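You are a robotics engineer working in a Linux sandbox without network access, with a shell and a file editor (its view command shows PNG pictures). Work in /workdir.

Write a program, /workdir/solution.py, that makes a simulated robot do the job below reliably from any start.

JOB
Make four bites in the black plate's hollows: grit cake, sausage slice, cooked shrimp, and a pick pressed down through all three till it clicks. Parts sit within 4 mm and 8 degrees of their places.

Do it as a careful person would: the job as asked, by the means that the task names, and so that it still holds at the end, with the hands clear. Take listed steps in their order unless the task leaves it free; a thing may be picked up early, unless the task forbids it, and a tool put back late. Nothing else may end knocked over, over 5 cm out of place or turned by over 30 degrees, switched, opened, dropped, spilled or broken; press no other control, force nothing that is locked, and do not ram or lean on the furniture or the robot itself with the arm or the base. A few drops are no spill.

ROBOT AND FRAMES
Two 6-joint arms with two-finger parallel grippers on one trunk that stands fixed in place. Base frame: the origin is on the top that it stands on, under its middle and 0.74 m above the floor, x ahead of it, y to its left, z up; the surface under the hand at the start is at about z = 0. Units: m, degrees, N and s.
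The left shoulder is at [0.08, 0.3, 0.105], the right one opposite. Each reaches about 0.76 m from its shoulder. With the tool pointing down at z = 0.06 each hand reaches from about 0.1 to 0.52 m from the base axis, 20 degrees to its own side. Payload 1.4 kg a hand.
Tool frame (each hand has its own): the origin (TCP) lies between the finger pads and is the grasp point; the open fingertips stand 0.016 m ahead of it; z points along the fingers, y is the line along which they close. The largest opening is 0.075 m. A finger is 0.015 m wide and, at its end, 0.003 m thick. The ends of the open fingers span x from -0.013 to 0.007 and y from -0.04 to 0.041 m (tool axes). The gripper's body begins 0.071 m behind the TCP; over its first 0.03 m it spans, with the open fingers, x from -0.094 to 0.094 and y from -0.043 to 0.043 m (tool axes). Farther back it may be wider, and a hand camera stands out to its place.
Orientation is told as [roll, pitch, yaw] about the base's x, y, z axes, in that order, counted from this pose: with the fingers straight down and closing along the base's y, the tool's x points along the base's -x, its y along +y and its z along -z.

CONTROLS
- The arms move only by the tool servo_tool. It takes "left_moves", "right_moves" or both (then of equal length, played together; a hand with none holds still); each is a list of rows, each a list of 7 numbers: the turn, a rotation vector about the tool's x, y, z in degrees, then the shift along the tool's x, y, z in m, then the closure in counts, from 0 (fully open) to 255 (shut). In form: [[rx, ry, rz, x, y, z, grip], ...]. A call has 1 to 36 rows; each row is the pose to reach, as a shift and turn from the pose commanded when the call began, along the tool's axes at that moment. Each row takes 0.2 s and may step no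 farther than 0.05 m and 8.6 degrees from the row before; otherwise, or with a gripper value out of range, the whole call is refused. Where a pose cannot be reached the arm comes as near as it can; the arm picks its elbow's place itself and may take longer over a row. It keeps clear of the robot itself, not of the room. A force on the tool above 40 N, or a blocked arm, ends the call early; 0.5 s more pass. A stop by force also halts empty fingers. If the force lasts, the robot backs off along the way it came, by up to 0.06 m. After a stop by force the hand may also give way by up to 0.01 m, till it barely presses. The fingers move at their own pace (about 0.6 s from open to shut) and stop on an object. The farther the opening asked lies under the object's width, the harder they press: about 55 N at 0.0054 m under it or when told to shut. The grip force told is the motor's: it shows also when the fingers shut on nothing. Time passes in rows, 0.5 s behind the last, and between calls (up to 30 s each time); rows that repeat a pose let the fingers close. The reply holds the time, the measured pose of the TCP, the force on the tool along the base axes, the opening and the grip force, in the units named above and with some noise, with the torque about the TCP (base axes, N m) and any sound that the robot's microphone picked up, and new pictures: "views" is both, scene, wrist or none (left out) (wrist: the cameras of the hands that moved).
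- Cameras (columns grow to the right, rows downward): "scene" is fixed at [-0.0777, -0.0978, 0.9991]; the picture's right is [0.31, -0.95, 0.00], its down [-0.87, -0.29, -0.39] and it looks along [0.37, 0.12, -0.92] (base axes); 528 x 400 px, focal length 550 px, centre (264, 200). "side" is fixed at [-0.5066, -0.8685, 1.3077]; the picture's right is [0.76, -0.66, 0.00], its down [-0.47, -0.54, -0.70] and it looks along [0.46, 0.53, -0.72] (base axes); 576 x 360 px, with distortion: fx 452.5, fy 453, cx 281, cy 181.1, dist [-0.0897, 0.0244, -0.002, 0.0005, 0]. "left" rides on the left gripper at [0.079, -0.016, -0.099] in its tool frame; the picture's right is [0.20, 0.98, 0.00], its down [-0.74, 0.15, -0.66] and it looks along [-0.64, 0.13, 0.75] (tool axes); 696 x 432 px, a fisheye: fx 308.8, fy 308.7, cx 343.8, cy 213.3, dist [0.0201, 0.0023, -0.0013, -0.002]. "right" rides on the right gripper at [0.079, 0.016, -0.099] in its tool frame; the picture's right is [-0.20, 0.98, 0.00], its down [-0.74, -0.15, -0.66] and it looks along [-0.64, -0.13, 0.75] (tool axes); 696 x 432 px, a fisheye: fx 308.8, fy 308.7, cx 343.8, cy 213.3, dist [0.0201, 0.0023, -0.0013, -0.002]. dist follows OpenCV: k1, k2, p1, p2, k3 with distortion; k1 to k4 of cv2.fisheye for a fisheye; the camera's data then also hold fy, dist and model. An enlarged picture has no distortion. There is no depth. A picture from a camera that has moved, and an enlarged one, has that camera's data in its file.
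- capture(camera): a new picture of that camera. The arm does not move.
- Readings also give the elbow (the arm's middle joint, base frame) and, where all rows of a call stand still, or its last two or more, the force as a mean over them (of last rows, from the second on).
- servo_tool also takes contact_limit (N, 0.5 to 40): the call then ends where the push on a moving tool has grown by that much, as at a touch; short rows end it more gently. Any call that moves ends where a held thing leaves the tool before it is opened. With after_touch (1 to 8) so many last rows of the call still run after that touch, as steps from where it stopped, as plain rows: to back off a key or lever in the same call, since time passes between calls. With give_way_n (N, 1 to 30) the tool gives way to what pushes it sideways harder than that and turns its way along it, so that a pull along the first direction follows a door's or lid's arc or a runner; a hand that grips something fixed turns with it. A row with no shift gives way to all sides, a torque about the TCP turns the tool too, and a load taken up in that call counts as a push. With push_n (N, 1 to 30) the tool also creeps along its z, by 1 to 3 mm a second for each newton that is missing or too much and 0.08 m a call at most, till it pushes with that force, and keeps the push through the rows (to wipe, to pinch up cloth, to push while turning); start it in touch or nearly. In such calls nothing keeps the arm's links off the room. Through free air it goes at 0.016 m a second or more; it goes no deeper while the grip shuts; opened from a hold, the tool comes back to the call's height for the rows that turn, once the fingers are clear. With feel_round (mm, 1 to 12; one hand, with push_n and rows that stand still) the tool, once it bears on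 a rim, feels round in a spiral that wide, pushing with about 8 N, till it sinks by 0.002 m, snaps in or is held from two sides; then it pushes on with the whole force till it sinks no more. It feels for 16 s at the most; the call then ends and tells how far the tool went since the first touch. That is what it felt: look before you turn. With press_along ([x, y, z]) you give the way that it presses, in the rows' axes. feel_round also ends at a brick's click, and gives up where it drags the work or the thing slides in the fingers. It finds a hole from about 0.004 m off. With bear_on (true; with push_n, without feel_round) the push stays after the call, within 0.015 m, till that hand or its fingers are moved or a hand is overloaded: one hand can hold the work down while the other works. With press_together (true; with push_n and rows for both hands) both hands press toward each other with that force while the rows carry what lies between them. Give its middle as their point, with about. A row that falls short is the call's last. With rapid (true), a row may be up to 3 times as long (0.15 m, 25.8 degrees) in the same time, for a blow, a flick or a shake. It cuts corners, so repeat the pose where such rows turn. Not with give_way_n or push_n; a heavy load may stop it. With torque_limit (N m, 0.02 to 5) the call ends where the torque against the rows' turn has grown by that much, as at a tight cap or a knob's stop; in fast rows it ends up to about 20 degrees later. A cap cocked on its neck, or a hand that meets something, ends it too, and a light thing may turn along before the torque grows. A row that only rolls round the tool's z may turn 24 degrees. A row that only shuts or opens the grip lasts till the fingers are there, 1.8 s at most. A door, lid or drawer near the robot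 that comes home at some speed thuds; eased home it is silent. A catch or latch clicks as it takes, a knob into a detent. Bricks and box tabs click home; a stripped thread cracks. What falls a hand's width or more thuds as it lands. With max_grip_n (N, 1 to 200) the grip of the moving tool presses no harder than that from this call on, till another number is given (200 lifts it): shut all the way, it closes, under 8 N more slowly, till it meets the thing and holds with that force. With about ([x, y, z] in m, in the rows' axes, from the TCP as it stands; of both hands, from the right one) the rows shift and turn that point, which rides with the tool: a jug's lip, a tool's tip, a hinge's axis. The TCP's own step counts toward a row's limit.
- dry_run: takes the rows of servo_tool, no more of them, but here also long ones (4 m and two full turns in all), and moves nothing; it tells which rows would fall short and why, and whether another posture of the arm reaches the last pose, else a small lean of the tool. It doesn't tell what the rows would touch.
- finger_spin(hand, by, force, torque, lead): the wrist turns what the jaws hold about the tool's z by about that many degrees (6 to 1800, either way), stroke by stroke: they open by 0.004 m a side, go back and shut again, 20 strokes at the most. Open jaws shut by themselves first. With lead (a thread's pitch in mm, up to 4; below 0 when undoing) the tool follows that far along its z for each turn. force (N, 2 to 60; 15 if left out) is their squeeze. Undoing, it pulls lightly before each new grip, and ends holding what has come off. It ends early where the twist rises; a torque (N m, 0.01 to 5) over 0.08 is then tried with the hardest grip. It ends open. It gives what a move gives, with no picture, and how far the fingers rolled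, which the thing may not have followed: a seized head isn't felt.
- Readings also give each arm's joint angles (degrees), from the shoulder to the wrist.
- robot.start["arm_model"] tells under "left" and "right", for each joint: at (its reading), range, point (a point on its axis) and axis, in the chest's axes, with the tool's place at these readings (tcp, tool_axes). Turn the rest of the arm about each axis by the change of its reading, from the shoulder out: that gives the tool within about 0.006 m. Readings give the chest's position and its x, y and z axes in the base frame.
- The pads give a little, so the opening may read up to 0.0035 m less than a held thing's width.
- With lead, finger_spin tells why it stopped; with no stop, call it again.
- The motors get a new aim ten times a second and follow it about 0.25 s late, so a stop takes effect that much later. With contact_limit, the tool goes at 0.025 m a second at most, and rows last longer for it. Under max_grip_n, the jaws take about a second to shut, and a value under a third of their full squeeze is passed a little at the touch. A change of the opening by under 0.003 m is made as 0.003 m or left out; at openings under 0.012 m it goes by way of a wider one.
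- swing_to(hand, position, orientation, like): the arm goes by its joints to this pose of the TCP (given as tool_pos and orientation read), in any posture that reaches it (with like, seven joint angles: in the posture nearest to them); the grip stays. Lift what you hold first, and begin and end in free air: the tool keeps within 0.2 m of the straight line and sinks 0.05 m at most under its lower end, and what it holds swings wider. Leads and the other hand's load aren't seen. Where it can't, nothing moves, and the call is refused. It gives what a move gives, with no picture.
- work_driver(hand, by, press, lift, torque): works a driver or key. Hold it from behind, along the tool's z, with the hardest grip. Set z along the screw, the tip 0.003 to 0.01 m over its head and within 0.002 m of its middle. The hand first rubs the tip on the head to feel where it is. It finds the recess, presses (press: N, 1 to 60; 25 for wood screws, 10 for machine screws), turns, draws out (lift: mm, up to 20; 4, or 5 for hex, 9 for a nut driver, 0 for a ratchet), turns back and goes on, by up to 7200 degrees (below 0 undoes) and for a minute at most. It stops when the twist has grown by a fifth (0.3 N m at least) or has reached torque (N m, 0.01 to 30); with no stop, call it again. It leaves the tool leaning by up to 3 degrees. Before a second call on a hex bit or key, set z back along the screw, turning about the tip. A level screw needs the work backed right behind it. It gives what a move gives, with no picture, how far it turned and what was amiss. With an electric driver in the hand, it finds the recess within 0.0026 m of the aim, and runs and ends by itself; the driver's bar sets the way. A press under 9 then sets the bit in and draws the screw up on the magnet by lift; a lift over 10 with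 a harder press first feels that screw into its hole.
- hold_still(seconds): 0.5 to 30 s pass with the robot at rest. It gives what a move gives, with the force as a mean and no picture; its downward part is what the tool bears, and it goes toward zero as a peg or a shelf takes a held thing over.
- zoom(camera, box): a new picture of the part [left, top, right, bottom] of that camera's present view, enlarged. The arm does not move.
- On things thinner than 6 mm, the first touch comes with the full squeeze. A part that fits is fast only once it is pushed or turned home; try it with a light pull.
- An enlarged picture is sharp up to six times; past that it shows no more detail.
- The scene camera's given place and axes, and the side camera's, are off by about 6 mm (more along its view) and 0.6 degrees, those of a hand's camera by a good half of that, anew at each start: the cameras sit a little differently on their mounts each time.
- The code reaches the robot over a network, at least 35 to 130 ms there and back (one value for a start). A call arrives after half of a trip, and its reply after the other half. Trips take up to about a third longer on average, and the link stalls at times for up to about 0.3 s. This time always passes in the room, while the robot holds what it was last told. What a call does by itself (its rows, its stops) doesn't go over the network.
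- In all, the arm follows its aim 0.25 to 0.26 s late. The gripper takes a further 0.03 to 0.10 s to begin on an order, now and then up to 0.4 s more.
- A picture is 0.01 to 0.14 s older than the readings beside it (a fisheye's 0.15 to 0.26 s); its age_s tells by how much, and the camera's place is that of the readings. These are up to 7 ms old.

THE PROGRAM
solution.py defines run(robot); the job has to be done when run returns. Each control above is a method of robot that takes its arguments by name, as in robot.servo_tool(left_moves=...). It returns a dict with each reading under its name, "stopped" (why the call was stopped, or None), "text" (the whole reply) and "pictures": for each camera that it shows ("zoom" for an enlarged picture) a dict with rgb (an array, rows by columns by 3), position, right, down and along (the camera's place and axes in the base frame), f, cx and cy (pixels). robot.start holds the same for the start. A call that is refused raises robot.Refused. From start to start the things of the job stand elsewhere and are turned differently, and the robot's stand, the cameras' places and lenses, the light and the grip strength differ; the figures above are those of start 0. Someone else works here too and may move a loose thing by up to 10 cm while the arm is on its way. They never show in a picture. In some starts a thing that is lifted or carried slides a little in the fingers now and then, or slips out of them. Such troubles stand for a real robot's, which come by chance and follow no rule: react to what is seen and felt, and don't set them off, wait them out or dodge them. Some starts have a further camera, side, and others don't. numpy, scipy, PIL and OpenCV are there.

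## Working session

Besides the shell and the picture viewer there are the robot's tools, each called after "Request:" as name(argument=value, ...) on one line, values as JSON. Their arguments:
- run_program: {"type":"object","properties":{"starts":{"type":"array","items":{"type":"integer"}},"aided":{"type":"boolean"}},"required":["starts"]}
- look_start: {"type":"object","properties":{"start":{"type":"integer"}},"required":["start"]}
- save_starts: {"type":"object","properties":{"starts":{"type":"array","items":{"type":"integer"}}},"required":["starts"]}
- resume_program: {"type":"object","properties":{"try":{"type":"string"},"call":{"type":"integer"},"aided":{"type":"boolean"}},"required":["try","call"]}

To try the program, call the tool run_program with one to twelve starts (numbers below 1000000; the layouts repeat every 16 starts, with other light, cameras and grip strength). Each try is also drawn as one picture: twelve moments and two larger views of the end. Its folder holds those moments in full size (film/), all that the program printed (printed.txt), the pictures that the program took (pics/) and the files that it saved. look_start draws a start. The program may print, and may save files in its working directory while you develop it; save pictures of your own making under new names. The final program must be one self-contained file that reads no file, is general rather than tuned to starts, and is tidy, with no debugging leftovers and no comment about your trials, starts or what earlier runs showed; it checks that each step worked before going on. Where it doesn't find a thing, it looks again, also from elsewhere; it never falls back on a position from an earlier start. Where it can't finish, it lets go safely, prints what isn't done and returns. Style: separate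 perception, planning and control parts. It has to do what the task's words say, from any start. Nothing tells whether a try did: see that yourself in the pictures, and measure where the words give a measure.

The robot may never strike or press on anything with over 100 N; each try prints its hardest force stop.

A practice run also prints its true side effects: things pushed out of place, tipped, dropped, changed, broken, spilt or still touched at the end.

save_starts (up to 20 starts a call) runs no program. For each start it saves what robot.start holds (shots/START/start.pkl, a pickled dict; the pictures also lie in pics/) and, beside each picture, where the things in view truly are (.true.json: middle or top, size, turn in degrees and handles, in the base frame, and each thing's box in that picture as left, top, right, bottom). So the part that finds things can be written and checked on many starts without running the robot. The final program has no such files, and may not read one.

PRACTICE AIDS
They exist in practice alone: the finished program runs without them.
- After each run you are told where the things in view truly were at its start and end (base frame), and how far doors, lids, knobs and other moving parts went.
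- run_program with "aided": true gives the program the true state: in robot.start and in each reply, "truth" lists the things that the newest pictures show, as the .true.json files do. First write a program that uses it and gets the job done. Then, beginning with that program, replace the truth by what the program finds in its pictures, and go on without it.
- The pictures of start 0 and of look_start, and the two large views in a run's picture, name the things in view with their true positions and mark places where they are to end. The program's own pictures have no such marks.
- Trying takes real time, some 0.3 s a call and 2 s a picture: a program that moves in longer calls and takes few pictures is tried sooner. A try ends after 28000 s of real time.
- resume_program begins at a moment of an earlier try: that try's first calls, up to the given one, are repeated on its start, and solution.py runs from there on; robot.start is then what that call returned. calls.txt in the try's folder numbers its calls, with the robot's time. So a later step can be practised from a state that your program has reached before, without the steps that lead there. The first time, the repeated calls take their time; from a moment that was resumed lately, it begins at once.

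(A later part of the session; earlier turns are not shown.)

Request:
run_program(starts=[2,3,5,6,7,8], aided=true)

```text
start 2: the program ran to its end; ended at 1072 s after 767 calls; force stops 0; side effects: bite shrimp0 broken; picture: runs/030_start2/film.png
truly, at the start (base frame, m): long stoneware plate middle [0.306, 0.217, 0.006], turned 85.0 degrees; grit cake middle [0.326, 0.456, 0.01], turned -145.0 degrees; sausage slice middle [0.413, 0.502, 0.005], turned 13.0 degrees; cooked shrimp middle [0.441, 0.272, 0.011], turned -74.0 degrees; grit cake middle [0.108, 0.49, 0.01], turned -94.0 degrees; sausage slice middle [0.501, 0.574, 0.005], turned 38.0 degrees; cooked shrimp middle [0.45, 0.194, 0.011], turned 16.0 degrees; grit cake middle [0.162, 0.168, 0.01], turned 36.0 degrees; sausage slice middle [0.16, 0.247, 0.005], turned 80.0 degrees; cooked shrimp middle [0.458, 0.118, 0.011], turned 131.0 degrees; grit cake middle [0.159, 0.343, 0.01], turned 119.0 degrees; sausage slice middle [0.249, -0.028, 0.005], turned 10.0 degrees; cooked shrimp middle [0.466, 0.04, 0.011], turned -154.0 degrees; bamboo pick middle [0.381, -0.082, 0.044], turned -89.0 degrees; bamboo pick middle [0.427, -0.081, 0.044], turned -89.0 degrees; bamboo pick middle [0.473, -0.08, 0.044], turned -89.0 degrees
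truly, at the end (base frame, m): long stoneware plate middle [0.306, 0.217, 0.006], turned 85.0 degrees; grit cake middle [0.296, 0.1, 0.017], turned 179.0 degrees; sausage slice middle [0.304, 0.177, 0.032], turned -62.0 degrees; cooked shrimp middle [0.005, 0.563, 0.007], turned 121.0 degrees; grit cake middle [0.315, 0.336, 0.017], turned 80.0 degrees; sausage slice middle [0.296, 0.101, 0.032], turned 2.0 degrees; cooked shrimp middle [0.297, 0.099, 0.044], turned 24.0 degrees; grit cake middle [0.303, 0.178, 0.017], turned 109.0 degrees; sausage slice middle [0.309, 0.255, 0.032], turned -56.0 degrees; cooked shrimp middle [0.315, 0.335, 0.044], turned 24.0 degrees; grit cake middle [0.309, 0.254, 0.017], turned 30.0 degrees; sausage slice middle [0.314, 0.336, 0.032], turned 95.0 degrees; cooked shrimp middle [0.309, 0.255, 0.044], turned 24.0 degrees; bamboo pick middle [0.381, -0.081, 0.044], turned -89.0 degrees; bamboo pick middle [0.315, 0.336, 0.05], turned -12.0 degrees; bamboo pick middle [0.473, -0.079, 0.044], turned -89.0 degrees
  !! 335 472.7 servo_tool ['heard: snap'] None
Setback: the sausage slice of bite 2 has moved.
  !! 508 756.0 servo_tool ['heard: thud'] stopped in row 19 (left hand): the held thing left the tool; the commanded pose is now the measured one
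Setback: the left arm stopped: stopped in row 19 (left hand): the held thing left the tool; the commanded pose is now the measured one.
  !! 560 829.9 servo_tool [] stopped in row 6 (left hand): the held thing left the tool; the commanded pose is now the measured one
Setback: the left arm stopped: stopped in row 6 (left hand): the held thing left the tool; the commanded pose is now the measured one.
  !! 636 904.8 servo_tool ['heard: thud'] None
Setback: a shrimp is no longer where it was seen.
Setback: a shrimp is no longer where it was seen.
Setback: no shrimp is to be found.
Bite 1: done.
Bite 2: not done, it lacks: pick.
Bite 3: not done, it lacks: shrimp, pick.
Bite 4: not done, it lacks: pick.
calls 767 clock 1071.7 real 1267 cpu 107

start 3: the program ran to its end; ended at 839 s after 907 calls; force stops 0; side effects: none; picture: runs/030_start3/film.png
truly, at the start (base frame, m): long stoneware plate middle [0.197, 0.023, 0.006], turned -87.0 degrees; grit cake middle [0.339, 0.359, 0.01], turned 1.0 degrees; sausage slice middle [0.496, 0.322, 0.005], turned 147.0 degrees; cooked shrimp middle [0.329, 0.157, 0.011], turned -72.0 degrees; grit cake middle [0.189, 0.343, 0.01], turned -121.0 degrees; sausage slice middle [0.187, 0.238, 0.005], turned -35.0 degrees; cooked shrimp middle [0.341, 0.08, 0.011], turned 18.0 degrees; grit cake middle [0.068, 0.135, 0.01], turned -108.0 degrees; sausage slice middle [0.086, 0.049, 0.005], turned -150.0 degrees; cooked shrimp middle [0.35, 0.004, 0.011], turned 133.0 degrees; grit cake middle [0.317, 0.462, 0.01], turned 35.0 degrees; sausage slice middle [0.007, -0.095, 0.005], turned 85.0 degrees; cooked shrimp middle [0.36, -0.074, 0.011], turned -152.0 degrees; bamboo pick middle [0.229, -0.247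, 0.044], turned -68.0 degrees; bamboo pick middle [0.272, -0.229, 0.044], turned -68.0 degrees; bamboo pick middle [0.315, -0.212, 0.044], turned -68.0 degrees
truly, at the end (base frame, m): long stoneware plate middle [0.197, 0.023, 0.006], turned -87.0 degrees; grit cake middle [0.2, -0.015, 0.017], turned -25.0 degrees; sausage slice middle [0.496, 0.322, 0.005], turned 147.0 degrees; cooked shrimp middle [0.191, 0.143, 0.044], turned 35.0 degrees; grit cake middle [0.189, 0.14, 0.017], turned 52.0 degrees; sausage slice middle [0.189, 0.139, 0.032], turned 177.0 degrees; cooked shrimp middle [0.341, 0.08, 0.011], turned 18.0 degrees; grit cake middle [0.204, -0.095, 0.017], turned -157.0 degrees; sausage slice middle [0.086, 0.049, 0.005], turned -150.0 degrees; cooked shrimp middle [0.35, 0.004, 0.011], turned 133.0 degrees; grit cake middle [0.194, 0.062, 0.017], turned -13.0 degrees; sausage slice middle [0.007, -0.095, 0.005], turned 85.0 degrees; cooked shrimp middle [0.36, -0.074, 0.011], turned -152.0 degrees; bamboo pick middle [0.229, -0.247, 0.044], turned -68.0 degrees; bamboo pick middle [0.272, -0.23, 0.044], turned -68.0 degrees; bamboo pick middle [0.314, -0.213, 0.044], turned -68.0 degrees
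Setback: a grit cake is no longer where it was seen.
Setback: the pick missed the hole.
Setback: the shrimp of bite 1 has moved.
Setback: the sausage slice of bite 1 has moved.
Setback: the grit cake of bite 1 has moved.
Setback: no grit cake is to be found.
Bite 1: not done, it lacks: grit cake, sausage slice, shrimp, pick.
Bite 2: not done, it lacks: sausage slice, shrimp, pick.
Bite 3: not done, it lacks: sausage slice, shrimp, pick.
Bite 4: not done, it lacks: sausage slice, shrimp, pick.
calls 907 clock 838.6 real 1199 cpu 137

start 5: the program ran to its end; ended at 772 s after 559 calls; force stops 0; side effects: none; picture: runs/030_start5/film.png
truly, at the start (base frame, m): long stoneware plate middle [0.312, 0.075, 0.006], turned -94.0 degrees; grit cake middle [0.478, 0.521, 0.01], turned 174.0 degrees; sausage slice middle [0.158, 0.228, 0.005], turned -21.0 degrees; cooked shrimp middle [0.438, 0.217, 0.011], turned -80.0 degrees; grit cake middle [0.301, 0.412, 0.01], turned 65.0 degrees; sausage slice middle [0.486, 0.404, 0.005], turned 121.0 degrees; cooked shrimp middle [0.438, 0.14, 0.011], turned 10.0 degrees; grit cake middle [0.398, 0.388, 0.01], turned -44.0 degrees; sausage slice middle [0.202, -0.014, 0.005], turned 130.0 degrees; cooked shrimp middle [0.437, 0.063, 0.011], turned 125.0 degrees; grit cake middle [0.192, 0.356, 0.01], turned 161.0 degrees; sausage slice middle [0.543, -0.212, 0.005], turned -157.0 degrees; cooked shrimp middle [0.436, -0.016, 0.011], turned -160.0 degrees; bamboo pick middle [0.331, -0.147, 0.044], turned -106.0 degrees; bamboo pick middle [0.375, -0.16, 0.044], turned -106.0 degrees; bamboo pick middle [0.419, -0.173, 0.044], turned -106.0 degrees
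truly, at the end (base frame, m): long stoneware plate middle [0.312, 0.075, 0.006], turned -94.0 degrees; grit cake middle [0.314, 0.115, 0.017], turned 160.0 degrees; sausage slice middle [0.342, 0.251, 0.012], turned -146.0 degrees; cooked shrimp middle [0.438, 0.217, 0.011], turned -80.0 degrees; grit cake middle [0.31, 0.037, 0.017], turned -6.0 degrees; sausage slice middle [0.313, 0.191, 0.032], turned -85.0 degrees; cooked shrimp middle [0.438, 0.14, 0.011], turned 10.0 degrees; grit cake middle [0.305, -0.042, 0.017], turned -129.0 degrees; sausage slice middle [0.202, -0.014, 0.005], turned 130.0 degrees; cooked shrimp middle [0.437, 0.063, 0.011], turned 125.0 degrees; grit cake middle [0.317, 0.191, 0.017], turned -9.0 degrees; sausage slice middle [0.543, -0.212, 0.005], turned -157.0 degrees; cooked shrimp middle [0.436, -0.016, 0.011], turned -160.0 degrees; bamboo pick middle [0.331, -0.147, 0.044], turned -106.0 degrees; bamboo pick middle [0.375, -0.16, 0.044], turned -106.0 degrees; bamboo pick middle [0.419, -0.173, 0.044], turned -106.0 degrees
Setback: the grit cake of bite 1 has moved.
Setback: the sausage slice of bite 1 has moved.
Setback: a grit cake lies out of reach.
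Setback: no grit cake is to be found.
Setback: no grit cake is to be found.
Setback: no grit cake is to be found.
Bite 1: not done, it lacks: grit cake, sausage slice, shrimp, pick.
Bite 2: not done, it lacks: sausage slice, shrimp, pick.
Bite 3: not done, it lacks: sausage slice, shrimp, pick.
Bite 4: not done, it lacks: sausage slice, shrimp, pick.
calls 559 clock 772.2 real 904 cpu 119

start 6: the program ran to its end; ended at 962 s after 630 calls; force stops 0; side effects: bite shrimp0 is still touched; picture: runs/030_start6/film.png
truly, at the start (base frame, m): long stoneware plate middle [0.323, 0.121, 0.006], turned -87.0 degrees; grit cake middle [0.352, 0.468, 0.01], turned -82.0 degrees; sausage slice middle [0.211, 0.14, 0.005], turned 175.0 degrees; cooked shrimp middle [0.446, 0.221, 0.011], turned -76.0 degrees; grit cake middle [0.513, 0.355, 0.01], turned 136.0 degrees; sausage slice middle [0.427, 0.53, 0.005], turned 27.0 degrees; cooked shrimp middle [0.452, 0.143, 0.011], turned 14.0 degrees; grit cake middle [0.181, 0.289, 0.01], turned 118.0 degrees; sausage slice middle [0.171, 0.039, 0.005], turned -54.0 degrees; cooked shrimp middle [0.457, 0.067, 0.011], turned 129.0 degrees; grit cake middle [0.393, 0.385, 0.01], turned 123.0 degrees; sausage slice middle [0.161, -0.149, 0.005], turned -114.0 degrees; cooked shrimp middle [0.462, -0.011, 0.011], turned -156.0 degrees; bamboo pick middle [0.305, -0.151, 0.044], turned -75.0 degrees; bamboo pick middle [0.349, -0.139, 0.044], turned -75.0 degrees; bamboo pick middle [0.393, -0.127, 0.044], turned -75.0 degrees
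truly, at the end (base frame, m): long stoneware plate middle [0.323, 0.121, 0.006], turned -87.0 degrees; grit cake middle [0.329, 0.004, 0.017], turned -158.0 degrees; sausage slice middle [0.326, 0.082, 0.032], turned 167.0 degrees; cooked shrimp middle [0.016, 0.586, 0.205], turned 95.0 degrees; grit cake middle [0.325, 0.081, 0.017], turned 119.0 degrees; sausage slice middle [0.322, 0.159, 0.032], turned -16.0 degrees; cooked shrimp middle [0.326, 0.081, 0.044], turned 32.0 degrees; grit cake middle [0.316, 0.237, 0.017], turned 99.0 degrees; sausage slice middle [0.316, 0.236, 0.032], turned 14.0 degrees; cooked shrimp middle [0.329, 0.003, 0.044], turned 32.0 degrees; grit cake middle [0.322, 0.16, 0.017], turned 82.0 degrees; sausage slice middle [0.33, 0.005, 0.032], turned -92.0 degrees; cooked shrimp middle [0.316, 0.236, 0.044], turned 29.0 degrees; bamboo pick middle [0.305, -0.15, 0.044], turned -75.0 degrees; bamboo pick middle [0.316, 0.237, 0.05], turned -68.0 degrees; bamboo pick middle [0.394, -0.126, 0.044], turned -75.0 degrees
  !! 233 328.2 servo_tool [] stopped in row 9 (left hand): the held thing left the tool; the commanded pose is now the measured one
Setback: the left arm stopped: stopped in row 9 (left hand): the held thing left the tool; the commanded pose is now the measured one.
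  !! 356 528.4 servo_tool ['heard: snap'] None
Setback: a sausage slice is no longer where it was seen.
  !! 455 678.7 servo_tool [] stopped in row 6 (left hand): the held thing left the tool; the commanded pose is now the measured one
Setback: the left arm stopped: stopped in row 6 (left hand): the held thing left the tool; the commanded pose is now the measured one.
Setback: the fingers did not get round a shrimp.
Setback: a shrimp is no longer where it was seen.
Setback: the fingers did not close on a shrimp.
Bite 1: done.
Bite 2: not done, it lacks: shrimp, pick.
Bite 3: not done, it lacks: pick.
Bite 4: not done, it lacks: pick.
calls 630 clock 961.9 real 970 cpu 51

start 7: the program ran to its end; ended at 892 s after 1052 calls; force stops 0; side effects: none; picture: runs/030_start7/film.png
truly, at the start (base frame, m): long stoneware plate middle [0.322, 0.063, 0.006], turned -89.0 degrees; grit cake middle [0.151, -0.035, 0.01], turned -152.0 degrees; sausage slice middle [0.528, 0.365, 0.005], turned 17.0 degrees; cooked shrimp middle [0.481, 0.205, 0.011], turned -81.0 degrees; grit cake middle [0.306, 0.277, 0.01], turned 116.0 degrees; sausage slice middle [0.196, 0.311, 0.005], turned 53.0 degrees; cooked shrimp middle [0.48, 0.127, 0.011], turned 9.0 degrees; grit cake middle [0.341, 0.39, 0.01], turned -118.0 degrees; sausage slice middle [0.42, -0.279, 0.005], turned -79.0 degrees; cooked shrimp middle [0.479, 0.05, 0.011], turned 124.0 degrees; grit cake middle [0.19, 0.057, 0.01], turned 135.0 degrees; sausage slice middle [0.233, -0.092, 0.005], turned -77.0 degrees; cooked shrimp middle [0.476, -0.028, 0.011], turned -161.0 degrees; bamboo pick middle [0.36, -0.173, 0.044], turned -104.0 degrees; bamboo pick middle [0.405, -0.185, 0.044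], turned -104.0 degrees; bamboo pick middle [0.449, -0.196, 0.044], turned -104.0 degrees
truly, at the end (base frame, m): long stoneware plate middle [0.322, 0.063, 0.006], turned -89.0 degrees; grit cake middle [0.324, -0.054, 0.017], turned 177.0 degrees; sausage slice middle [0.528, 0.365, 0.005], turned 17.0 degrees; cooked shrimp middle [0.481, 0.205, 0.011], turned -81.0 degrees; grit cake middle [0.319, 0.179, 0.017], turned 94.0 degrees; sausage slice middle [0.32, 0.18, 0.032], turned -19.0 degrees; cooked shrimp middle [0.32, 0.183, 0.044], turned 34.0 degrees; grit cake middle [0.321, 0.102, 0.017], turned -168.0 degrees; sausage slice middle [0.42, -0.279, 0.005], turned -79.0 degrees; cooked shrimp middle [0.479, 0.05, 0.011], turned 124.0 degrees; grit cake middle [0.323, 0.024, 0.017], turned 115.0 degrees; sausage slice middle [0.233, -0.092, 0.005], turned -77.0 degrees; cooked shrimp middle [0.476, -0.028, 0.011], turned -161.0 degrees; bamboo pick middle [0.358, -0.176, 0.044], turned -102.0 degrees; bamboo pick middle [0.405, -0.185, 0.044], turned -103.0 degrees; bamboo pick middle [0.449, -0.197, 0.044], turned -103.0 degrees
Setback: the pick missed the hole.
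Setback: the shrimp of bite 1 has moved.
Setback: the sausage slice of bite 1 has moved.
Setback: the grit cake of bite 1 has moved.
Setback: no grit cake is to be found.
Setback: no grit cake is to be found.
Bite 1: not done, it lacks: grit cake, sausage slice, shrimp, pick.
Bite 2: not done, it lacks: sausage slice, shrimp, pick.
Bite 3: not done, it lacks: sausage slice, shrimp, pick.
Bite 4: not done, it lacks: sausage slice, shrimp, pick.
calls 1052 clock 892.3 real 1271 cpu 149

start 8: the program ran to its end; ended at 829 s after 734 calls; force stops 0; side effects: bite shrimp1 broken; picture: runs/030_start8/film.png
truly, at the start (base frame, m): long stoneware plate middle [0.27, 0.046, 0.006], turned -91.0 degrees; grit cake middle [0.179, 0.139, 0.01], turned -91.0 degrees; sausage slice middle [0.107, 0.18, 0.005], turned -83.0 degrees; cooked shrimp middle [0.414, 0.187, 0.011], turned -76.0 degrees; grit cake middle [0.385, 0.37, 0.01], turned -55.0 degrees; sausage slice middle [0.53, 0.321, 0.005], turned -72.0 degrees; cooked shrimp middle [0.42, 0.109, 0.011], turned 14.0 degrees; grit cake middle [0.308, 0.275, 0.01], turned 75.0 degrees; sausage slice middle [0.322, -0.314, 0.005], turned -175.0 degrees; cooked shrimp middle [0.424, 0.033, 0.011], turned 129.0 degrees; grit cake middle [0.222, 0.263, 0.01], turned 120.0 degrees; sausage slice middle [0.11, 0.059, 0.005], turned 126.0 degrees; cooked shrimp middle [0.428, -0.046, 0.011], turned -156.0 degrees; bamboo pick middle [0.272, -0.162, 0.044], turned -99.0 degrees; bamboo pick middle [0.317, -0.169, 0.044], turned -99.0 degrees; bamboo pick middle [0.362, -0.176, 0.044], turned -99.0 degrees
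truly, at the end (base frame, m): long stoneware plate middle [0.271, 0.046, 0.006], turned -91.0 degrees; grit cake middle [0.275, 0.162, 0.016], turned -146.0 degrees; sausage slice middle [0.278, 0.224, 0.02], turned -174.0 degrees; cooked shrimp middle [0.414, 0.187, 0.011], turned -76.0 degrees; grit cake middle [0.27, 0.007, 0.017], turned 63.0 degrees; sausage slice middle [0.28, 0.159, 0.03], turned 72.0 degrees; cooked shrimp middle [0.283, 0.201, 0.023], turned 47.0 degrees; grit cake middle [0.269, -0.071, 0.017], turned -30.0 degrees; sausage slice middle [0.322, -0.314, 0.005], turned -175.0 degrees; cooked shrimp middle [0.424, 0.033, 0.011], turned 129.0 degrees; grit cake middle [0.27, 0.085, 0.017], turned 57.0 degrees; sausage slice middle [0.11, 0.059, 0.005], turned 126.0 degrees; cooked shrimp middle [0.428, -0.046, 0.011], turned -156.0 degrees; bamboo pick middle [0.276, -0.163, 0.044], turned -102.0 degrees; bamboo pick middle [0.319, -0.173, 0.044], turned -98.0 degrees; bamboo pick middle [0.365, -0.179, 0.044], turned -98.0 degrees
Setback: a grit cake is no longer where it was seen.
Setback: the pick missed the hole.
Setback: the pick missed the hole.
Setback: the shrimp of bite 1 has moved.
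Setback: the sausage slice of bite 1 has moved.
Setback: the fingers did not get round a sausage slice.
Bite 1: not done, it lacks: sausage slice, shrimp, pick.
Bite 2: not done, it lacks: sausage slice, shrimp, pick.
Bite 3: not done, it lacks: sausage slice, shrimp, pick.
Bite 4: not done, it lacks: sausage slice, shrimp, pick.
calls 734 clock 828.9 real 1095 cpu 101
```

```bash
cd /workdir; for s in 3 7 8; do echo == $s; grep -E "MOVE|PLACED|LOOSE|SETBACK|calib|press" runs/030_start$s/trace.txt | cut -c1-150 | head -32; grep -c -E "NOWAY" runs/030_start$s/trace.txt; done
```

```text
== 3
49 51 calib [1.1 0.3 1.2 0.8 1.7 2.9 3.8] plate d [-5.0 -10.6 0.0 0.0 0.0 -0.5] off [0.0 0.1 0.5 2.8 -1.0 0.7]
74 88 calib [1.1 0.9 1.6 2.1 1.4 1.4 1.2] plate d [-2.4 -6.6 0.0 0.0 0.0 0.3] off [0.0 -0.4 0.4 1.7 1.5 -0.9]
113 107 MOVE grit cake left [0.337 0.370 0.000] -> 3 cost 0.0 lean 7
119 123 SETBACK a grit cake is no longer where it was seen
142 130 MOVE grit cake left [0.066 0.145 0.001] -> 3 cost 0.3 lean 7
163 167 PLACED grit cake 3 [0.9 0.3 7.0] 
163 167 MOVE grit cake left [0.403 0.383 0.000] -> 2 cost 0.4 lean 0
185 200 PLACED grit cake 2 [-1.2 0.5 7.2] 
185 200 MOVE grit cake left [0.316 0.473 0.000] -> 1 cost 0.6 lean 0
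210 239 PLACED grit cake 1 [-0.1 -0.6 7.1] 
210 239 MOVE grit cake left [0.187 0.354 0.000] -> 0 cost 0.7 lean 0
231 276 LEFT LOOSE grit cake 0
231 276 MOVE grit cake left [0.187 0.149 0.006] -> 0 cost 0.4 lean 0
257 313 PLACED grit cake 0 [-0.0 -0.5 7.1] 
257 313 MOVE sausage slice left [0.185 0.249 -0.000] -> 0 cost 0.6 lean 0
280 351 PLACED sausage slice 0 [1.0 -0.9 26.9] 
280 351 MOVE shrimp left [0.329 0.168 0.004] -> 0 cost 0.5 lean 7
300 379 LEFT LOOSE shrimp 0
300 379 MOVE shrimp left [0.186 0.149 0.037] -> 0 cost 0.5 lean 0
325 418 PLACED shrimp 0 [-0.3 -0.1 37.1] -0.5
325 418 MOVE pick right [0.358 -0.185 0.005] -> 0 cost 0.2 lean 22
357 478 SETBACK the pick missed the hole
373 498 SETBACK the shrimp of bite 1 has moved
461 598 SETBACK the sausage slice of bite 1 has moved
679 708 SETBACK the grit cake of bite 1 has moved
905 834 LEFT LOOSE pick None
905 834 SETBACK no grit cake is to be found
0
== 7
45 54 calib [1.2 1.4 0.9 1.4 1.5 1.9 0.6] plate d [-5.5 -12.1 0.0 0.0 0.0 0.0] off [0.0 -0.1 0.5 -0.5 0.4 -3.0]
69 90 calib [1.8 1.0 2.0 0.8 1.7 1.0 1.2] plate d [-6.5 -16.9 0.0 0.0 0.0 -0.3] off [0.1 -0.2 0.3 0.3 -1.1 -0.9]
69 90 MOVE grit cake right [0.161 -0.020 -0.002] -> 3 cost 0.0 lean 7
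91 128 PLACED grit cake 3 [-0.3 0.2 7.0] 
91 128 MOVE grit cake right [0.199 0.072 -0.001] -> 2 cost 0.0 lean 7
117 166 PLACED grit cake 2 [0.3 0.1 7.0] 
117 166 MOVE grit cake left [0.315 0.293 0.000] -> 0 cost 0.0 lean 7
140 204 PLACED grit cake 0 [0.5 -0.9 7.0] 
140 204 MOVE grit cake left [0.349 0.408 0.001] -> 1 cost 0.0 lean 7
165 242 PLACED grit cake 1 [-0.3 -0.6 7.0] 
165 242 MOVE sausage slice left [0.204 0.327 0.000] -> 0 cost 0.0 lean 0
192 287 PLACED sausage slice 0 [-0.0 -0.1 26.9] 
192 287 MOVE shrimp left [0.490 0.145 0.004] -> 0 cost 0.2 lean 15
216 323 PLACED shrimp 0 [-0.1 -1.4 37.1] 0.0
216 323 MOVE pick right [0.371 -0.159 0.005] -> 0 cost 0.4 lean 35
248 384 SETBACK the pick missed the hole
264 406 SETBACK the shrimp of bite 1 has moved
325 505 SETBACK the sausage slice of bite 1 has moved
555 630 SETBACK the grit cake of bite 1 has moved
817 775 LEFT LOOSE pick None
817 775 SETBACK no grit cake is to be found
1050 884 SETBACK no grit cake is to be found
0
== 8
51 51 calib [1.5 0.8 2.0 1.6 2.3 2.1 0.6] plate d [-5.2 18.0 0.0 0.0 0.0 0.5] off [-0.1 -0.1 0.4 -1.4 0.4 -1.2]
75 84 calib [1.9 1.6 1.4 1.9 1.8 1.5 1.9] plate d [-17.1 13.4 0.0 0.0 0.0 0.0] off [0.0 0.0 0.8 3.6 -1.3 -0.7]
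123 105 MOVE grit cake left [0.324 0.255 -0.001] -> 1 cost 0.0 lean 7
129 122 SETBACK a grit cake is no longer where it was seen
156 129 MOVE grit cake right [0.194 0.122 -0.001] -> 0 cost 0.4 lean 22
187 190 PLACED grit cake 0 [1.6 0.3 7.0] 
187 190 MOVE grit cake left [0.328 0.344 -0.001] -> 3 cost 0.5 lean 0
211 232 PLACED grit cake 3 [-0.1 0.6 7.1] 
211 232 MOVE grit cake left [0.400 0.348 -0.001] -> 2 cost 0.5 lean 0
234 270 PLACED grit cake 2 [0.2 -0.1 7.1] 
234 270 MOVE grit cake left [0.238 0.244 -0.001] -> 1 cost 0.7 lean 0
258 304 PLACED grit cake 1 [0.2 -0.9 7.2] 
258 304 MOVE sausage slice left [0.543 0.299 -0.000] -> 0 cost 0.8 lean 7
280 347 PLACED sausage slice 0 [-0.1 0.5 26.9] 
280 347 MOVE shrimp left [0.432 0.091 0.004] -> 0 cost 1.0 lean 7
300 376 PLACED shrimp 0 [0.3 -1.4 37.1] 0.2
300 376 MOVE pick right [0.282 -0.178 0.005] -> 0 cost 0.2 lean 29
329 429 SETBACK the pick missed the hole
366 480 SETBACK the pick missed the hole
388 501 SETBACK the shrimp of bite 1 has moved
466 599 SETBACK the sausage slice of bite 1 has moved
686 743 LEFT LOOSE pick None
686 743 MOVE sausage slice left [0.124 0.163 -0.000] -> 0 cost 0.6 lean 0
719 803 LEFT LOOSE sausage slice 0
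719 803 MOVE sausage slice left [0.289 0.142 0.027] -> 0 cost 0.5 lean 0
731 820 SETBACK the fingers did not get round a sausage slice
0
```

```bash
cd /workdir; awk '$1>=300 && $1<=380' runs/030_start3/trace.txt | grep -v "aim-read" | cut -c1-170; echo; awk '$1>=208 && $1<=268' runs/030_start7/trace.txt | grep -v "aim-read" | cut -c1-170
```

```text
300 379   plate d [0.4 -0.8 0.6 -0.0 -0.0 -0.1] sup 0.86
300 379   measure shri [0.186 0.149 0.037] d [-2.4 0.4 0.1 -0.3] sup 0.82 cand 0.00 vs true [-1.3 -0.4 0.1] tilt 0 yaw -0
300 379 LEFT LOOSE shrimp 0
300 379 MOVE shrimp left [0.186 0.149 0.037] -> 0 cost 0.5 lean 0
304 387   measure shri [0.187 0.150 0.039] d [0.5 0.7 2.3 -0.7] sup 0.81 cand 0.82 vs true [-2.0 0.1 2.4] tilt 0 yaw -1
306 390   settle [0.8 0.6 -0.8 -0.1 -0.0 0.4] calls 1
307 392   settle [-0.1 -0.7 -0.1 -0.0 0.1 0.1] calls 1
309 396   shut 0.0385 3.6 N
311 397   held shri d(tool) [-0.9 -0.5 2.8 0.0 -0.0 -0.0] sup 0.73 tilt 0.4 grip 4.3 vs true [-1.7 0.4 -0.3] tilt 1 yaw -1
314 399   held shri d(tool) [-0.7 0.2 0.8 0.1 -0.1 0.0] sup 0.72 tilt 0.3 grip 3.8 vs true [-1.1 -0.9 -0.8] tilt 0 yaw -1
314 399   plate d [-1.0 -0.2 -0.2 -0.0 0.0 -0.3] sup 0.88
314 399   measure saus [0.187 0.148 0.027] d [-0.1 0.1 -0.0 0.0] sup 0.78 cand 0.00 vs true [0.2 0.9 -0.1] tilt 0
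320 412   settle [0.4 -0.6 -0.8 0.4 0.0 0.3] calls 6
321 414   settle [0.5 -0.6 -0.7 0.2 -0.0 0.4] calls 1
325 418   plate d [-0.2 0.3 -0.2 -0.0 0.0 -0.0] sup 0.88
325 418   measure shri [0.188 0.149 0.037] d [-0.1 0.3 0.1 -0.5] sup 0.75 cand 0.00 vs true [-1.1 -0.2 0.1] tilt 0 yaw -1
325 418 PLACED shrimp 0 [-0.3 -0.1 37.1] -0.5
325 418 MOVE pick right [0.358 -0.185 0.005] -> 0 cost 0.2 lean 22
332 435   measure pick [0.356 -0.185 0.006] d [-2.0 0.5 1.4 -0.0] sup 0.91 cand 0.91 vs true [-14.7 42.1 1.9] tilt 3
334 437   settle [0.7 0.6 1.4 0.1 -0.2 0.1] calls 1
335 439   settle [0.6 0.3 0.7 0.0 -0.1 -0.0] calls 1
337 442   shut 0.0128 34.9 N
339 444   held pick d(tool) [2.5 0.9 -1.0 -0.7 2.6 0.3] sup 0.91 tilt 2.9 grip 35.4 vs true [-15.3 39.5 56.7] tilt 3
342 448   held pick d(tool) [-0.1 -0.1 0.3 -0.0 -0.0 0.0] sup 0.90 tilt 0.0 grip 35.2 vs true [-356.3 -104.4 62.4] tilt 3
342 448   plate d [0.8 1.4 0.1 0.0 0.0 0.2] sup 0.85
342 448   measure shri [0.189 0.150 0.037] d [0.1 -0.8 0.1 0.8] sup 0.82 cand 0.00 vs true [-0.3 -0.1 0.2] tilt 0 yaw 0
349 462   settle [0.3 2.6 0.5 0.4 -0.2 -0.4] calls 7
349 462      angles [72 28 54 73 14 27]
356 476   settle [0.8 1.0 -0.4 0.0 -0.1 -0.2] calls 7
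356 476      angles [72 27 58 69 14 27]
357 478 SETBACK the pick missed the hole
362 487   measure saus [0.084 0.058 0.000] d [0.2 -0.2 0.1 0.0] sup 0.83 cand 1.00 vs true [-0.3 -0.7 0.1] tilt 0
363 487   measure saus [0.496 0.332 -0.000] d [1.2 -2.1 -0.1 -0.0] sup 0.82 cand 0.99 vs true [2.1 3.4 -0.1] tilt 0
364 487   measure saus [0.005 -0.087 -0.000] d [-0.0 -2.9 -0.3 0.0] sup 0.76 cand 0.98 vs true [0.2 -1.1 -0.3] tilt 0
365 487   measure pick [0.315 -0.203 0.005] d [0.2 -0.8 0.0 0.0] sup 0.91 cand 0.89 vs true [1.2 0.1 0.0] tilt 3
366 487   measure pick [0.229 -0.238 0.005] d [0.2 -0.8 0.0 0.0] sup 0.91 cand 0.89 vs true [0.9 -0.6 0.0] tilt 3
367 487   measure pick [0.272 -0.221 0.005] d [-0.5 -0.1 0.0 0.0] sup 0.91 cand 0.86 vs true [1.0 -0.8 0.0] tilt 3
368 487   measure shri [0.339 0.090 0.004] d [2.1 -1.0 0.2 -6.3] sup 0.90 cand 0.82 vs true [0.6 -0.1 0.2] tilt 0 yaw -1
369 487   measure shri [0.349 0.013 0.004] d [1.5 -0.7 0.2 0.9] sup 0.90 cand 0.70 vs true [2.4 0.1 0.2] tilt 0 yaw -1
370 487   measure shri [0.360 -0.065 0.004] d [0.1 -0.3 0.2 3.9] sup 0.88 cand 0.64 vs true [2.0 0.1 0.2] tilt 0 yaw -1
370 487 survey plate [0.196 0.033 -0.000] -86.5 card [0.443 0.058 0.000] [0, 3, 3, 3] spots 12
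373 498   held pick d(tool) [2.4 -0.7 -0.9 0.4 2.4 -0.2] sup 0.91 tilt 2.9 grip 34.2 vs true [-353.0 -105.2 63.4] tilt 3
373 498   plate d [-0.1 -0.2 -0.3 -0.0 0.0 0.1] sup 0.80
373 498   measure shri [0.188 0.153 0.037] d [0.3 3.5 0.0 3.5] sup 0.87 cand 0.00 vs true [-0.6 0.1 0.2] tilt 0 yaw -0
373 498 SETBACK the shrimp of bite 1 has moved
378 507   measure saus [0.084 0.058 0.000] d [0.2 -0.3 0.1 -0.0] sup 0.84 cand 1.00 vs true [-0.2 -0.7 0.1] tilt 0
379 507   measure saus [0.496 0.332 -0.000] d [1.2 -2.0 -0.1 -0.0] sup 0.83 cand 0.99 vs true [2.1 3.4 -0.1] tilt 0
380 507   measure saus [0.005 -0.087 -0.000] d [-0.0 -2.9 -0.3 0.0] sup 0.76 cand 0.96 vs true [0.2 -1.1 -0.3] tilt 0

209 312   settle [0.1 -0.5 -0.7 -0.2 -0.1 -0.0] calls 2
212 318   settle [-0.3 0.1 0.1 0.2 0.0 -0.0] calls 3
216 323   plate d [-0.1 -0.1 -0.5 -0.0 -0.0 -0.1] sup 0.84
216 323   measure shri [0.329 0.196 0.038] d [-1.4 0.1 0.1 0.0] sup 0.86 cand 0.00 vs true [-1.1 -1.4 0.1] tilt 0 yaw 0
216 323 PLACED shrimp 0 [-0.1 -1.4 37.1] 0.0
216 323 MOVE pick right [0.371 -0.159 0.005] -> 0 cost 0.4 lean 35
222 336   measure pick [0.371 -0.159 0.006] d [0.2 -0.0 0.7 -0.0] sup 0.91 cand 0.89 vs true [1.9 0.8 0.4] tilt 3
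225 341   settle [0.0 -0.1 -1.1 0.1 0.2 -0.0] calls 2
226 344   settle [0.2 -0.8 -0.7 0.1 -0.1 -0.0] calls 1
228 347   shut 0.0128 36.0 N
230 349   held pick d(tool) [1.4 0.2 -0.4 -0.5 1.3 0.3] sup 0.91 tilt 1.6 grip 35.9 vs true [-0.3 -1.5 0.9] tilt 2
233 353   held pick d(tool) [-0.0 -0.1 0.1 0.0 0.1 -0.0] sup 0.91 tilt 0.5 grip 35.3 vs true [0.9 -1.4 -0.8] tilt 0
233 353   plate d [-0.3 0.4 -0.7 -0.0 0.0 -0.2] sup 0.76
233 353   measure shri [0.329 0.197 0.037] d [-0.1 -0.2 0.0 0.7] sup 0.85 cand 0.00 vs true [-1.0 -1.5 0.1] tilt 0 yaw 1
240 368   settle [1.3 2.6 -0.3 0.2 -0.3 -0.1] calls 7
240 368      angles [61 38 41 64 -1 1]
247 382   settle [1.7 3.4 0.3 0.5 -0.3 -0.1] calls 7
247 382      angles [62 38 46 60 -1 1]
248 384 SETBACK the pick missed the hole
253 393   measure pick [0.460 -0.181 0.005] d [1.3 0.2 0.2 -0.0] sup 0.91 cand 1.00 vs true [0.3 2.1 0.2] tilt 3
254 393   measure saus [0.242 -0.076 -0.000] d [1.0 0.4 -0.1 0.0] sup 0.82 cand 1.00 vs true [0.7 -0.0 -0.1] tilt 0
255 393   measure saus [0.430 -0.262 -0.000] d [1.7 -1.2 -0.2 -0.0] sup 0.91 cand 1.00 vs true [-0.8 1.7 -0.2] tilt 0
256 393   measure pick [0.416 -0.170 0.005] d [-0.9 1.0 0.2 -0.0] sup 0.91 cand 1.00 vs true [1.1 1.8 0.2] tilt 3
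257 393   measure saus [0.539 0.386 -0.000] d [1.0 3.1 -0.1 -0.0] sup 0.91 cand 0.99 vs true [-4.9 0.6 -0.1] tilt 0
258 393   measure pick [0.505 -0.192 0.005] d [-0.5 -0.1 0.1 -0.0] sup 0.91 cand 0.98 vs true [11.7 46.6 0.1] tilt 3
259 393   measure shri [0.488 0.067 0.004] d [1.4 0.8 0.2 -7.6] sup 0.89 cand 0.79 vs true [-1.0 0.0 0.2] tilt 0 yaw 1
260 393   measure shri [0.487 -0.012 0.004] d [0.2 0.4 0.1 -4.4] sup 0.87 cand 0.72 vs true [-0.6 2.0 0.1] tilt 0 yaw 1
261 393   measure shri [0.492 0.223 0.005] d [0.2 -0.1 0.6 3.3] sup 0.88 cand 0.65 vs true [-2.5 0.8 0.6] tilt 0 yaw 0
261 393 survey plate [0.331 0.079 0.000] -89.2 card [0.554 0.066 0.000] [0, 3, 3, 3] spots 12
264 406   held pick d(tool) [-0.5 -0.0 0.4 -0.0 -0.4 0.0] sup 0.91 tilt 0.3 grip 35.7 vs true [0.2 -1.0 0.5] tilt 0
264 406   plate d [-0.8 -0.1 -0.3 0.0 -0.0 -0.1] sup 0.81
264 406   measure shri [0.328 0.199 0.037] d [0.4 3.1 0.0 4.9] sup 0.80 cand 0.00 vs true [-0.2 -1.0 0.1] tilt 0 yaw 1
264 406 SETBACK the shrimp of bite 1 has moved
```

```bash
cd /workdir; awk '$1>=343 && $1<=357' runs/030_start3/trace.txt | cut -c1-170; echo; awk '$1>=234 && $1<=248' runs/030_start7/trace.txt | cut -c1-170;  awk '$1>=310 && $1<=366' runs/030_start8/trace.txt | grep -v "cand [01].[1-9]"| cut -c1-170
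```

```text
349 462   settle [0.3 2.6 0.5 0.4 -0.2 -0.4] calls 7
349 462      angles [72 28 54 73 14 27]
349 462      aim-read [0.27 -0.92 0.20 0.20 -0.30 -0.39] goal-read [-0.13 -0.27 -0.23 -0.38 0.25 -0.05] way [1 -1 1 1 -1 -1] F [1.9 5.7 0.6]
349 462      aim-read [0.36 -1.02 0.32 0.47 -0.46 -0.31] goal-read [-0.01 -0.15 0.02 -0.20 -0.02 -0.11] way [1 -1 1 1 -1 -1] F [2.6 4.6 1.9]
349 462      aim-read [0.33 -0.77 -0.03 0.41 -0.37 -0.27] goal-read [-0.02 0.18 -0.29 -0.30 0.03 -0.12] way [1 -1 1 1 -1 -1] F [1.6 0.6 -1.5]
349 462      aim-read [0.49 -0.88 0.04 0.37 -0.81 -0.48] goal-read [0.14 0.11 -0.18 -0.36 -0.44 -0.36] way [1 -1 1 1 -1 -1] F [2.7 6.4 1.2]
349 462      aim-read [0.56 -1.15 0.37 0.25 -0.91 -0.27] goal-read [0.23 -0.12 0.17 -0.52 -0.53 -0.18] way [1 -1 1 1 -1 -1] F [1.6 3.9 0.5]
349 462      aim-read [0.35 -0.85 0.05 0.60 -0.47 -0.40] goal-read [0.02 0.21 -0.14 -0.20 -0.07 -0.35] way [1 -1 1 1 -1 -1] F [3.4 5.2 1.4]
349 462      aim-read [0.44 -1.06 0.22 0.26 -0.60 -0.55] goal-read [0.11 -0.03 0.03 -0.53 -0.20 -0.44] way [1 -1 1 1 -1 -1] F [0.9 2.9 0.7]
356 476   settle [0.8 1.0 -0.4 0.0 -0.1 -0.2] calls 7
356 476      angles [72 27 58 69 14 27]
356 476      aim-read [0.44 -0.52 0.72 1.48 -0.57 -0.48] goal-read [0.09 0.57 0.56 0.66 -0.21 -0.37] way [1 -1 1 1 -1 -1] F [3.0 6.3 3.3]
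356 476      aim-read [0.41 -0.90 0.38 0.39 -0.64 -0.26] goal-read [0.01 -0.28 -0.07 -0.23 -0.08 0.24] way [1 -1 1 1 -1 -1] F [2.2 4.8 2.0]
356 476      aim-read [0.37 -1.13 0.35 0.36 -0.59 -0.38] goal-read [0.00 -0.35 -0.01 -0.33 -0.07 -0.04] way [1 -1 1 1 -1 -1] F [2.3 3.7 1.3]
356 476      aim-read [0.59 -0.95 0.02 0.74 -0.80 -0.61] goal-read [0.25 0.00 -0.24 -0.03 -0.35 -0.41] way [1 -1 1 1 -1 -1] F [1.9 5.6 1.6]
356 476      aim-read [0.59 -0.99 0.20 0.24 -0.88 -0.55] goal-read [0.20 0.02 -0.02 -0.56 -0.46 -0.35] way [1 -1 1 1 -1 -1] F [1.8 3.2 -0.5]
356 476      aim-read [0.62 -0.91 0.08 0.30 -0.99 -0.62] goal-read [0.22 0.15 -0.11 -0.53 -0.56 -0.44] way [1 -1 1 1 -1 -1] F [2.5 4.5 2.0]
356 476      aim-read [0.43 -0.87 -0.02 0.78 -0.66 -0.36] goal-read [0.04 0.20 -0.20 -0.07 -0.22 -0.18] way [1 -1 1 1 -1 -1] F [3.5 4.9 1.6]
357 478 SETBACK the pick missed the hole

240 368   settle [1.3 2.6 -0.3 0.2 -0.3 -0.1] calls 7
240 368      angles [61 38 41 64 -1 1]
240 368      aim-read [0.44 -1.03 0.52 0.15 -0.79 -0.30] goal-read [0.02 -0.43 0.02 -0.53 -0.19 0.19] way [1 -1 1 1 -1 -1] F [3.3 4.2 1.6]
240 368      aim-read [0.23 -0.81 -0.25 0.80 -0.28 -0.29] goal-read [-0.15 0.02 -0.66 0.02 0.27 0.01] way [1 -1 1 1 -1 -1] F [2.2 4.7 0.8]
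240 368      aim-read [0.36 -1.08 0.27 0.56 -0.53 -0.22] goal-read [0.01 -0.06 -0.06 -0.31 -0.07 -0.04] way [1 -1 1 1 -1 -1] F [3.1 4.6 1.4]
240 368      aim-read [0.40 -0.90 0.11 0.47 -0.66 -0.38] goal-read [0.06 0.20 -0.19 -0.44 -0.22 -0.24] way [1 -1 1 1 -1 -1] F [3.5 6.4 2.5]
240 368      aim-read [0.36 -1.00 0.02 0.27 -0.63 -0.37] goal-read [0.02 0.10 -0.28 -0.64 -0.18 -0.21] way [1 -1 1 1 -1 -1] F [1.2 0.1 -0.4]
240 368      aim-read [0.41 -0.97 0.26 -0.28 -0.62 -0.21] goal-read [0.08 0.22 -0.01 -1.24 -0.20 -0.10] way [1 -1 1 1 -1 -1] F [0.8 0.5 -1.1]
240 368      aim-read [0.45 -0.89 -0.01 0.60 -0.71 -0.18] goal-read [0.12 0.30 -0.27 -0.36 -0.28 -0.05] way [1 -1 1 1 -1 -1] F [5.0 6.0 1.4]
247 382   settle [1.7 3.4 0.3 0.5 -0.3 -0.1] calls 7
247 382      angles [62 38 46 60 -1 1]
247 382      aim-read [0.34 -0.73 -0.45 0.71 -0.48 -0.26] goal-read [-0.00 0.43 -0.72 -0.23 -0.02 -0.11] way [1 -1 1 1 -1 -1] F [0.7 0.5 -1.3]
247 382      aim-read [0.29 -0.96 0.27 0.28 -0.48 -0.13] goal-read [-0.05 0.23 0.02 -0.67 -0.03 0.01] way [1 -1 1 1 -1 -1] F [3.1 5.6 0.5]
247 382      aim-read [0.37 -0.91 -0.01 0.77 -0.64 -0.32] goal-read [0.05 0.22 -0.28 -0.16 -0.15 -0.15] way [1 -1 1 1 -1 -1] F [4.3 6.4 1.2]
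247 382      aim-read [0.31 -0.84 -0.03 0.52 -0.38 -0.12] goal-read [-0.01 0.28 -0.30 -0.41 0.11 0.06] way [1 -1 1 1 -1 -1] F [3.7 4.7 0.7]
247 382      aim-read [0.36 -1.05 0.51 0.49 -0.63 -0.33] goal-read [0.03 0.06 0.24 -0.42 -0.14 -0.13] way [1 -1 1 1 -1 -1] F [4.1 6.4 2.3]
247 382      aim-read [0.39 -1.01 0.21 0.33 -0.45 -0.25] goal-read [0.06 0.02 -0.09 -0.56 0.07 0.00] way [1 -1 1 1 -1 -1] F [0.6 1.4 0.1]
247 382      aim-read [0.41 -0.79 -0.07 0.40 -0.58 -0.31] goal-read [0.04 0.30 -0.34 -0.49 -0.08 -0.06] way [1 -1 1 1 -1 -1] F [3.1 5.4 2.7]
248 384 SETBACK the pick missed the hole
311 398   shut 0.0127 33.1 N
313 400   held pick d(tool) [-0.5 -0.4 -0.3 0.6 0.1 -0.3] sup 0.91 tilt 0.7 grip 33.0 vs true [1.3 -2.3 1.7] tilt 1
316 403   held pick d(tool) [0.2 -0.1 0.1 0.1 0.3 -0.0] sup 0.91 tilt 0.2 grip 32.5 vs true [1.2 -1.5 1.0] tilt 0
316 403   plate d [-0.8 -0.3 -0.1 0.0 -0.0 -0.1] sup 0.81
316 403   measure shri [0.286 0.145 0.037] d [-0.1 -0.3 0.0 0.5] sup 0.82 cand 0.00 vs true [-0.3 -1.5 0.2] tilt 0 yaw 1
321 414   settle [-0.1 0.3 -0.8 -0.0 -0.0 -0.4] calls 5
328 428   settle [1.1 2.4 0.3 0.2 -0.2 -0.1] calls 7
328 428      angles [64 35 49 68 3 4]
328 428      aim-read [0.31 -0.92 0.15 0.46 -0.46 -0.39] goal-read [-0.02 0.17 -0.12 -0.32 -0.08 -0.32] way [1 -1 1 1 -1 -1] F [3.5 6.1 2.0]
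328 428      aim-read [0.35 -0.75 -0.36 0.81 -0.58 -0.47] goal-read [0.03 0.33 -0.64 0.03 -0.21 -0.37] way [1 -1 1 1 -1 -1] F [3.0 5.7 1.3]
328 428      aim-read [0.35 -0.68 -0.30 0.66 -0.52 -0.21] goal-read [0.05 0.45 -0.55 -0.17 -0.17 -0.11] way [1 -1 1 1 -1 -1] F [0.4 -2.2 -1.7]
328 428      aim-read [0.27 -0.62 -0.48 0.90 -0.46 -0.24] goal-read [-0.03 0.48 -0.73 0.08 -0.09 -0.13] way [1 -1 1 1 -1 -1] F [4.0 6.1 1.2]
328 428      aim-read [0.29 -0.57 -0.68 0.76 -0.51 -0.20] goal-read [0.02 0.53 -0.92 -0.08 -0.14 -0.10] way [1 -1 1 1 -1 -1] F [0.6 0.1 -1.8]
328 428      aim-read [0.46 -0.96 0.14 0.66 -0.72 -0.14] goal-read [0.21 0.20 -0.07 -0.21 -0.36 -0.07] way [1 -1 1 1 -1 -1] F [3.5 4.1 1.0]
328 428      aim-read [0.37 -0.78 -0.27 0.75 -0.59 -0.25] goal-read [0.07 0.32 -0.50 -0.09 -0.18 -0.13] way [1 -1 1 1 -1 -1] F [1.4 0.2 0.0]
329 429 SETBACK the pick missed the hole
334 438   measure pick [0.374 -0.197 0.005] d [-0.2 -0.3 -0.0 0.0] sup 0.88 cand 1.00 vs true [-0.9 -2.1 1.0] tilt 3
335 438   measure saus [0.330 -0.331 -0.000] d [0.3 -1.0 -0.3 0.0] sup 0.84 cand 1.00 vs true [-1.1 -1.9 -0.3] tilt 0
336 438   measure pick [0.330 -0.189 0.005] d [0.0 -0.3 -0.1 0.0] sup 0.87 cand 1.00 vs true [-0.8 -1.9 0.9] tilt 4
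348 438 survey plate [0.284 0.028 0.000] -91.7 card [0.498 0.031 -0.000] [0, 3, 3, 3] spots 12
351 450   held pick d(tool) [0.4 0.3 -0.0 -0.2 0.5 0.1] sup 0.91 tilt 0.7 grip 33.1 vs true [0.7 -1.7 1.3] tilt 1
351 450   plate d [-0.6 -1.3 -0.0 -0.0 0.0 -0.0] sup 0.82
351 450   measure shri [0.286 0.145 0.037] d [0.4 1.6 0.1 0.3] sup 0.84 cand 0.00 vs true [-1.3 -1.1 0.2] tilt 0 yaw 1
358 464   settle [1.9 3.6 1.2 0.6 -0.5 -0.2] calls 7
358 464      angles [68 41 34 83 -18 -36]
358 464      aim-read [0.39 -0.41 -0.56 1.17 -0.58 -0.54] goal-read [0.09 0.71 -0.77 0.32 -0.17 -0.43] way [1 -1 1 1 -1 -1] F [1.9 3.3 1.4]
358 464      aim-read [0.40 -0.66 -0.48 0.78 -0.55 -0.60] goal-read [0.07 0.34 -0.74 -0.03 -0.13 -0.37] way [1 -1 1 1 -1 -1] F [2.4 6.5 2.9]
358 464      aim-read [0.49 -0.74 0.01 0.33 -0.77 -0.49] goal-read [0.14 0.34 -0.20 -0.50 -0.38 -0.27] way [1 -1 1 1 -1 -1] F [1.4 4.3 1.2]
358 464      aim-read [0.35 -0.76 -0.26 0.93 -0.46 -0.39] goal-read [-0.02 0.28 -0.49 0.10 -0.04 -0.13] way [1 -1 1 1 -1 -1] F [3.9 6.7 2.8]
358 464      aim-read [0.41 -0.81 -0.33 0.71 -0.72 -0.53] goal-read [0.06 0.26 -0.55 -0.12 -0.31 -0.28] way [1 -1 1 1 -1 -1] F [2.5 5.5 2.0]
358 464      aim-read [0.40 -0.71 -0.01 0.06 -0.65 -0.34] goal-read [0.06 0.44 -0.21 -0.82 -0.25 -0.14] way [1 -1 1 1 -1 -1] F [0.7 0.7 -0.2]
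358 464      aim-read [0.42 -0.92 -0.16 0.42 -0.79 -0.48] goal-read [0.09 0.18 -0.37 -0.44 -0.35 -0.23] way [1 -1 1 1 -1 -1] F [1.7 4.6 1.6]
365 478   settle [0.4 1.7 -1.6 0.0 -0.0 -0.1] calls 7
365 478      angles [68 39 40 78 -19 -36]
365 478      aim-read [0.42 -1.02 0.09 0.37 -0.67 -0.49] goal-read [0.10 0.17 -0.09 -0.54 -0.24 -0.30] way [1 -1 1 1 -1 -1] F [3.2 6.3 1.0]
365 478      aim-read [0.32 -1.11 0.21 0.35 -0.53 -0.33] goal-read [-0.02 0.08 0.04 -0.57 -0.10 -0.11] way [1 -1 1 1 -1 -1] F [1.6 3.9 0.3]
365 478      aim-read [0.38 -0.71 -0.44 0.52 -0.59 -0.28] goal-read [0.07 0.49 -0.62 -0.41 -0.15 -0.07] way [1 -1 1 1 -1 -1] F [-0.5 -3.5 -4.3]
365 478      aim-read [0.41 -0.56 -0.65 0.85 -0.65 -0.22] goal-read [0.08 0.65 -0.81 -0.08 -0.20 0.00] way [1 -1 1 1 -1 -1] F [1.6 2.5 0.1]
365 478      aim-read [0.41 -0.75 -0.27 0.76 -0.61 -0.26] goal-read [0.07 0.42 -0.43 -0.14 -0.14 -0.02] way [1 -1 1 1 -1 -1] F [2.6 5.9 2.4]
365 478      aim-read [0.46 -1.04 0.10 0.25 -0.72 -0.35] goal-read [0.11 0.08 -0.07 -0.62 -0.22 -0.08] way [1 -1 1 1 -1 -1] F [1.6 2.3 -1.5]
365 478      aim-read [0.41 -0.67 -0.31 0.90 -0.55 -0.39] goal-read [0.04 0.49 -0.47 0.01 -0.05 -0.13] way [1 -1 1 1 -1 -1] F [2.3 4.9 0.7]
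366 480 SETBACK the pick missed the hole
```

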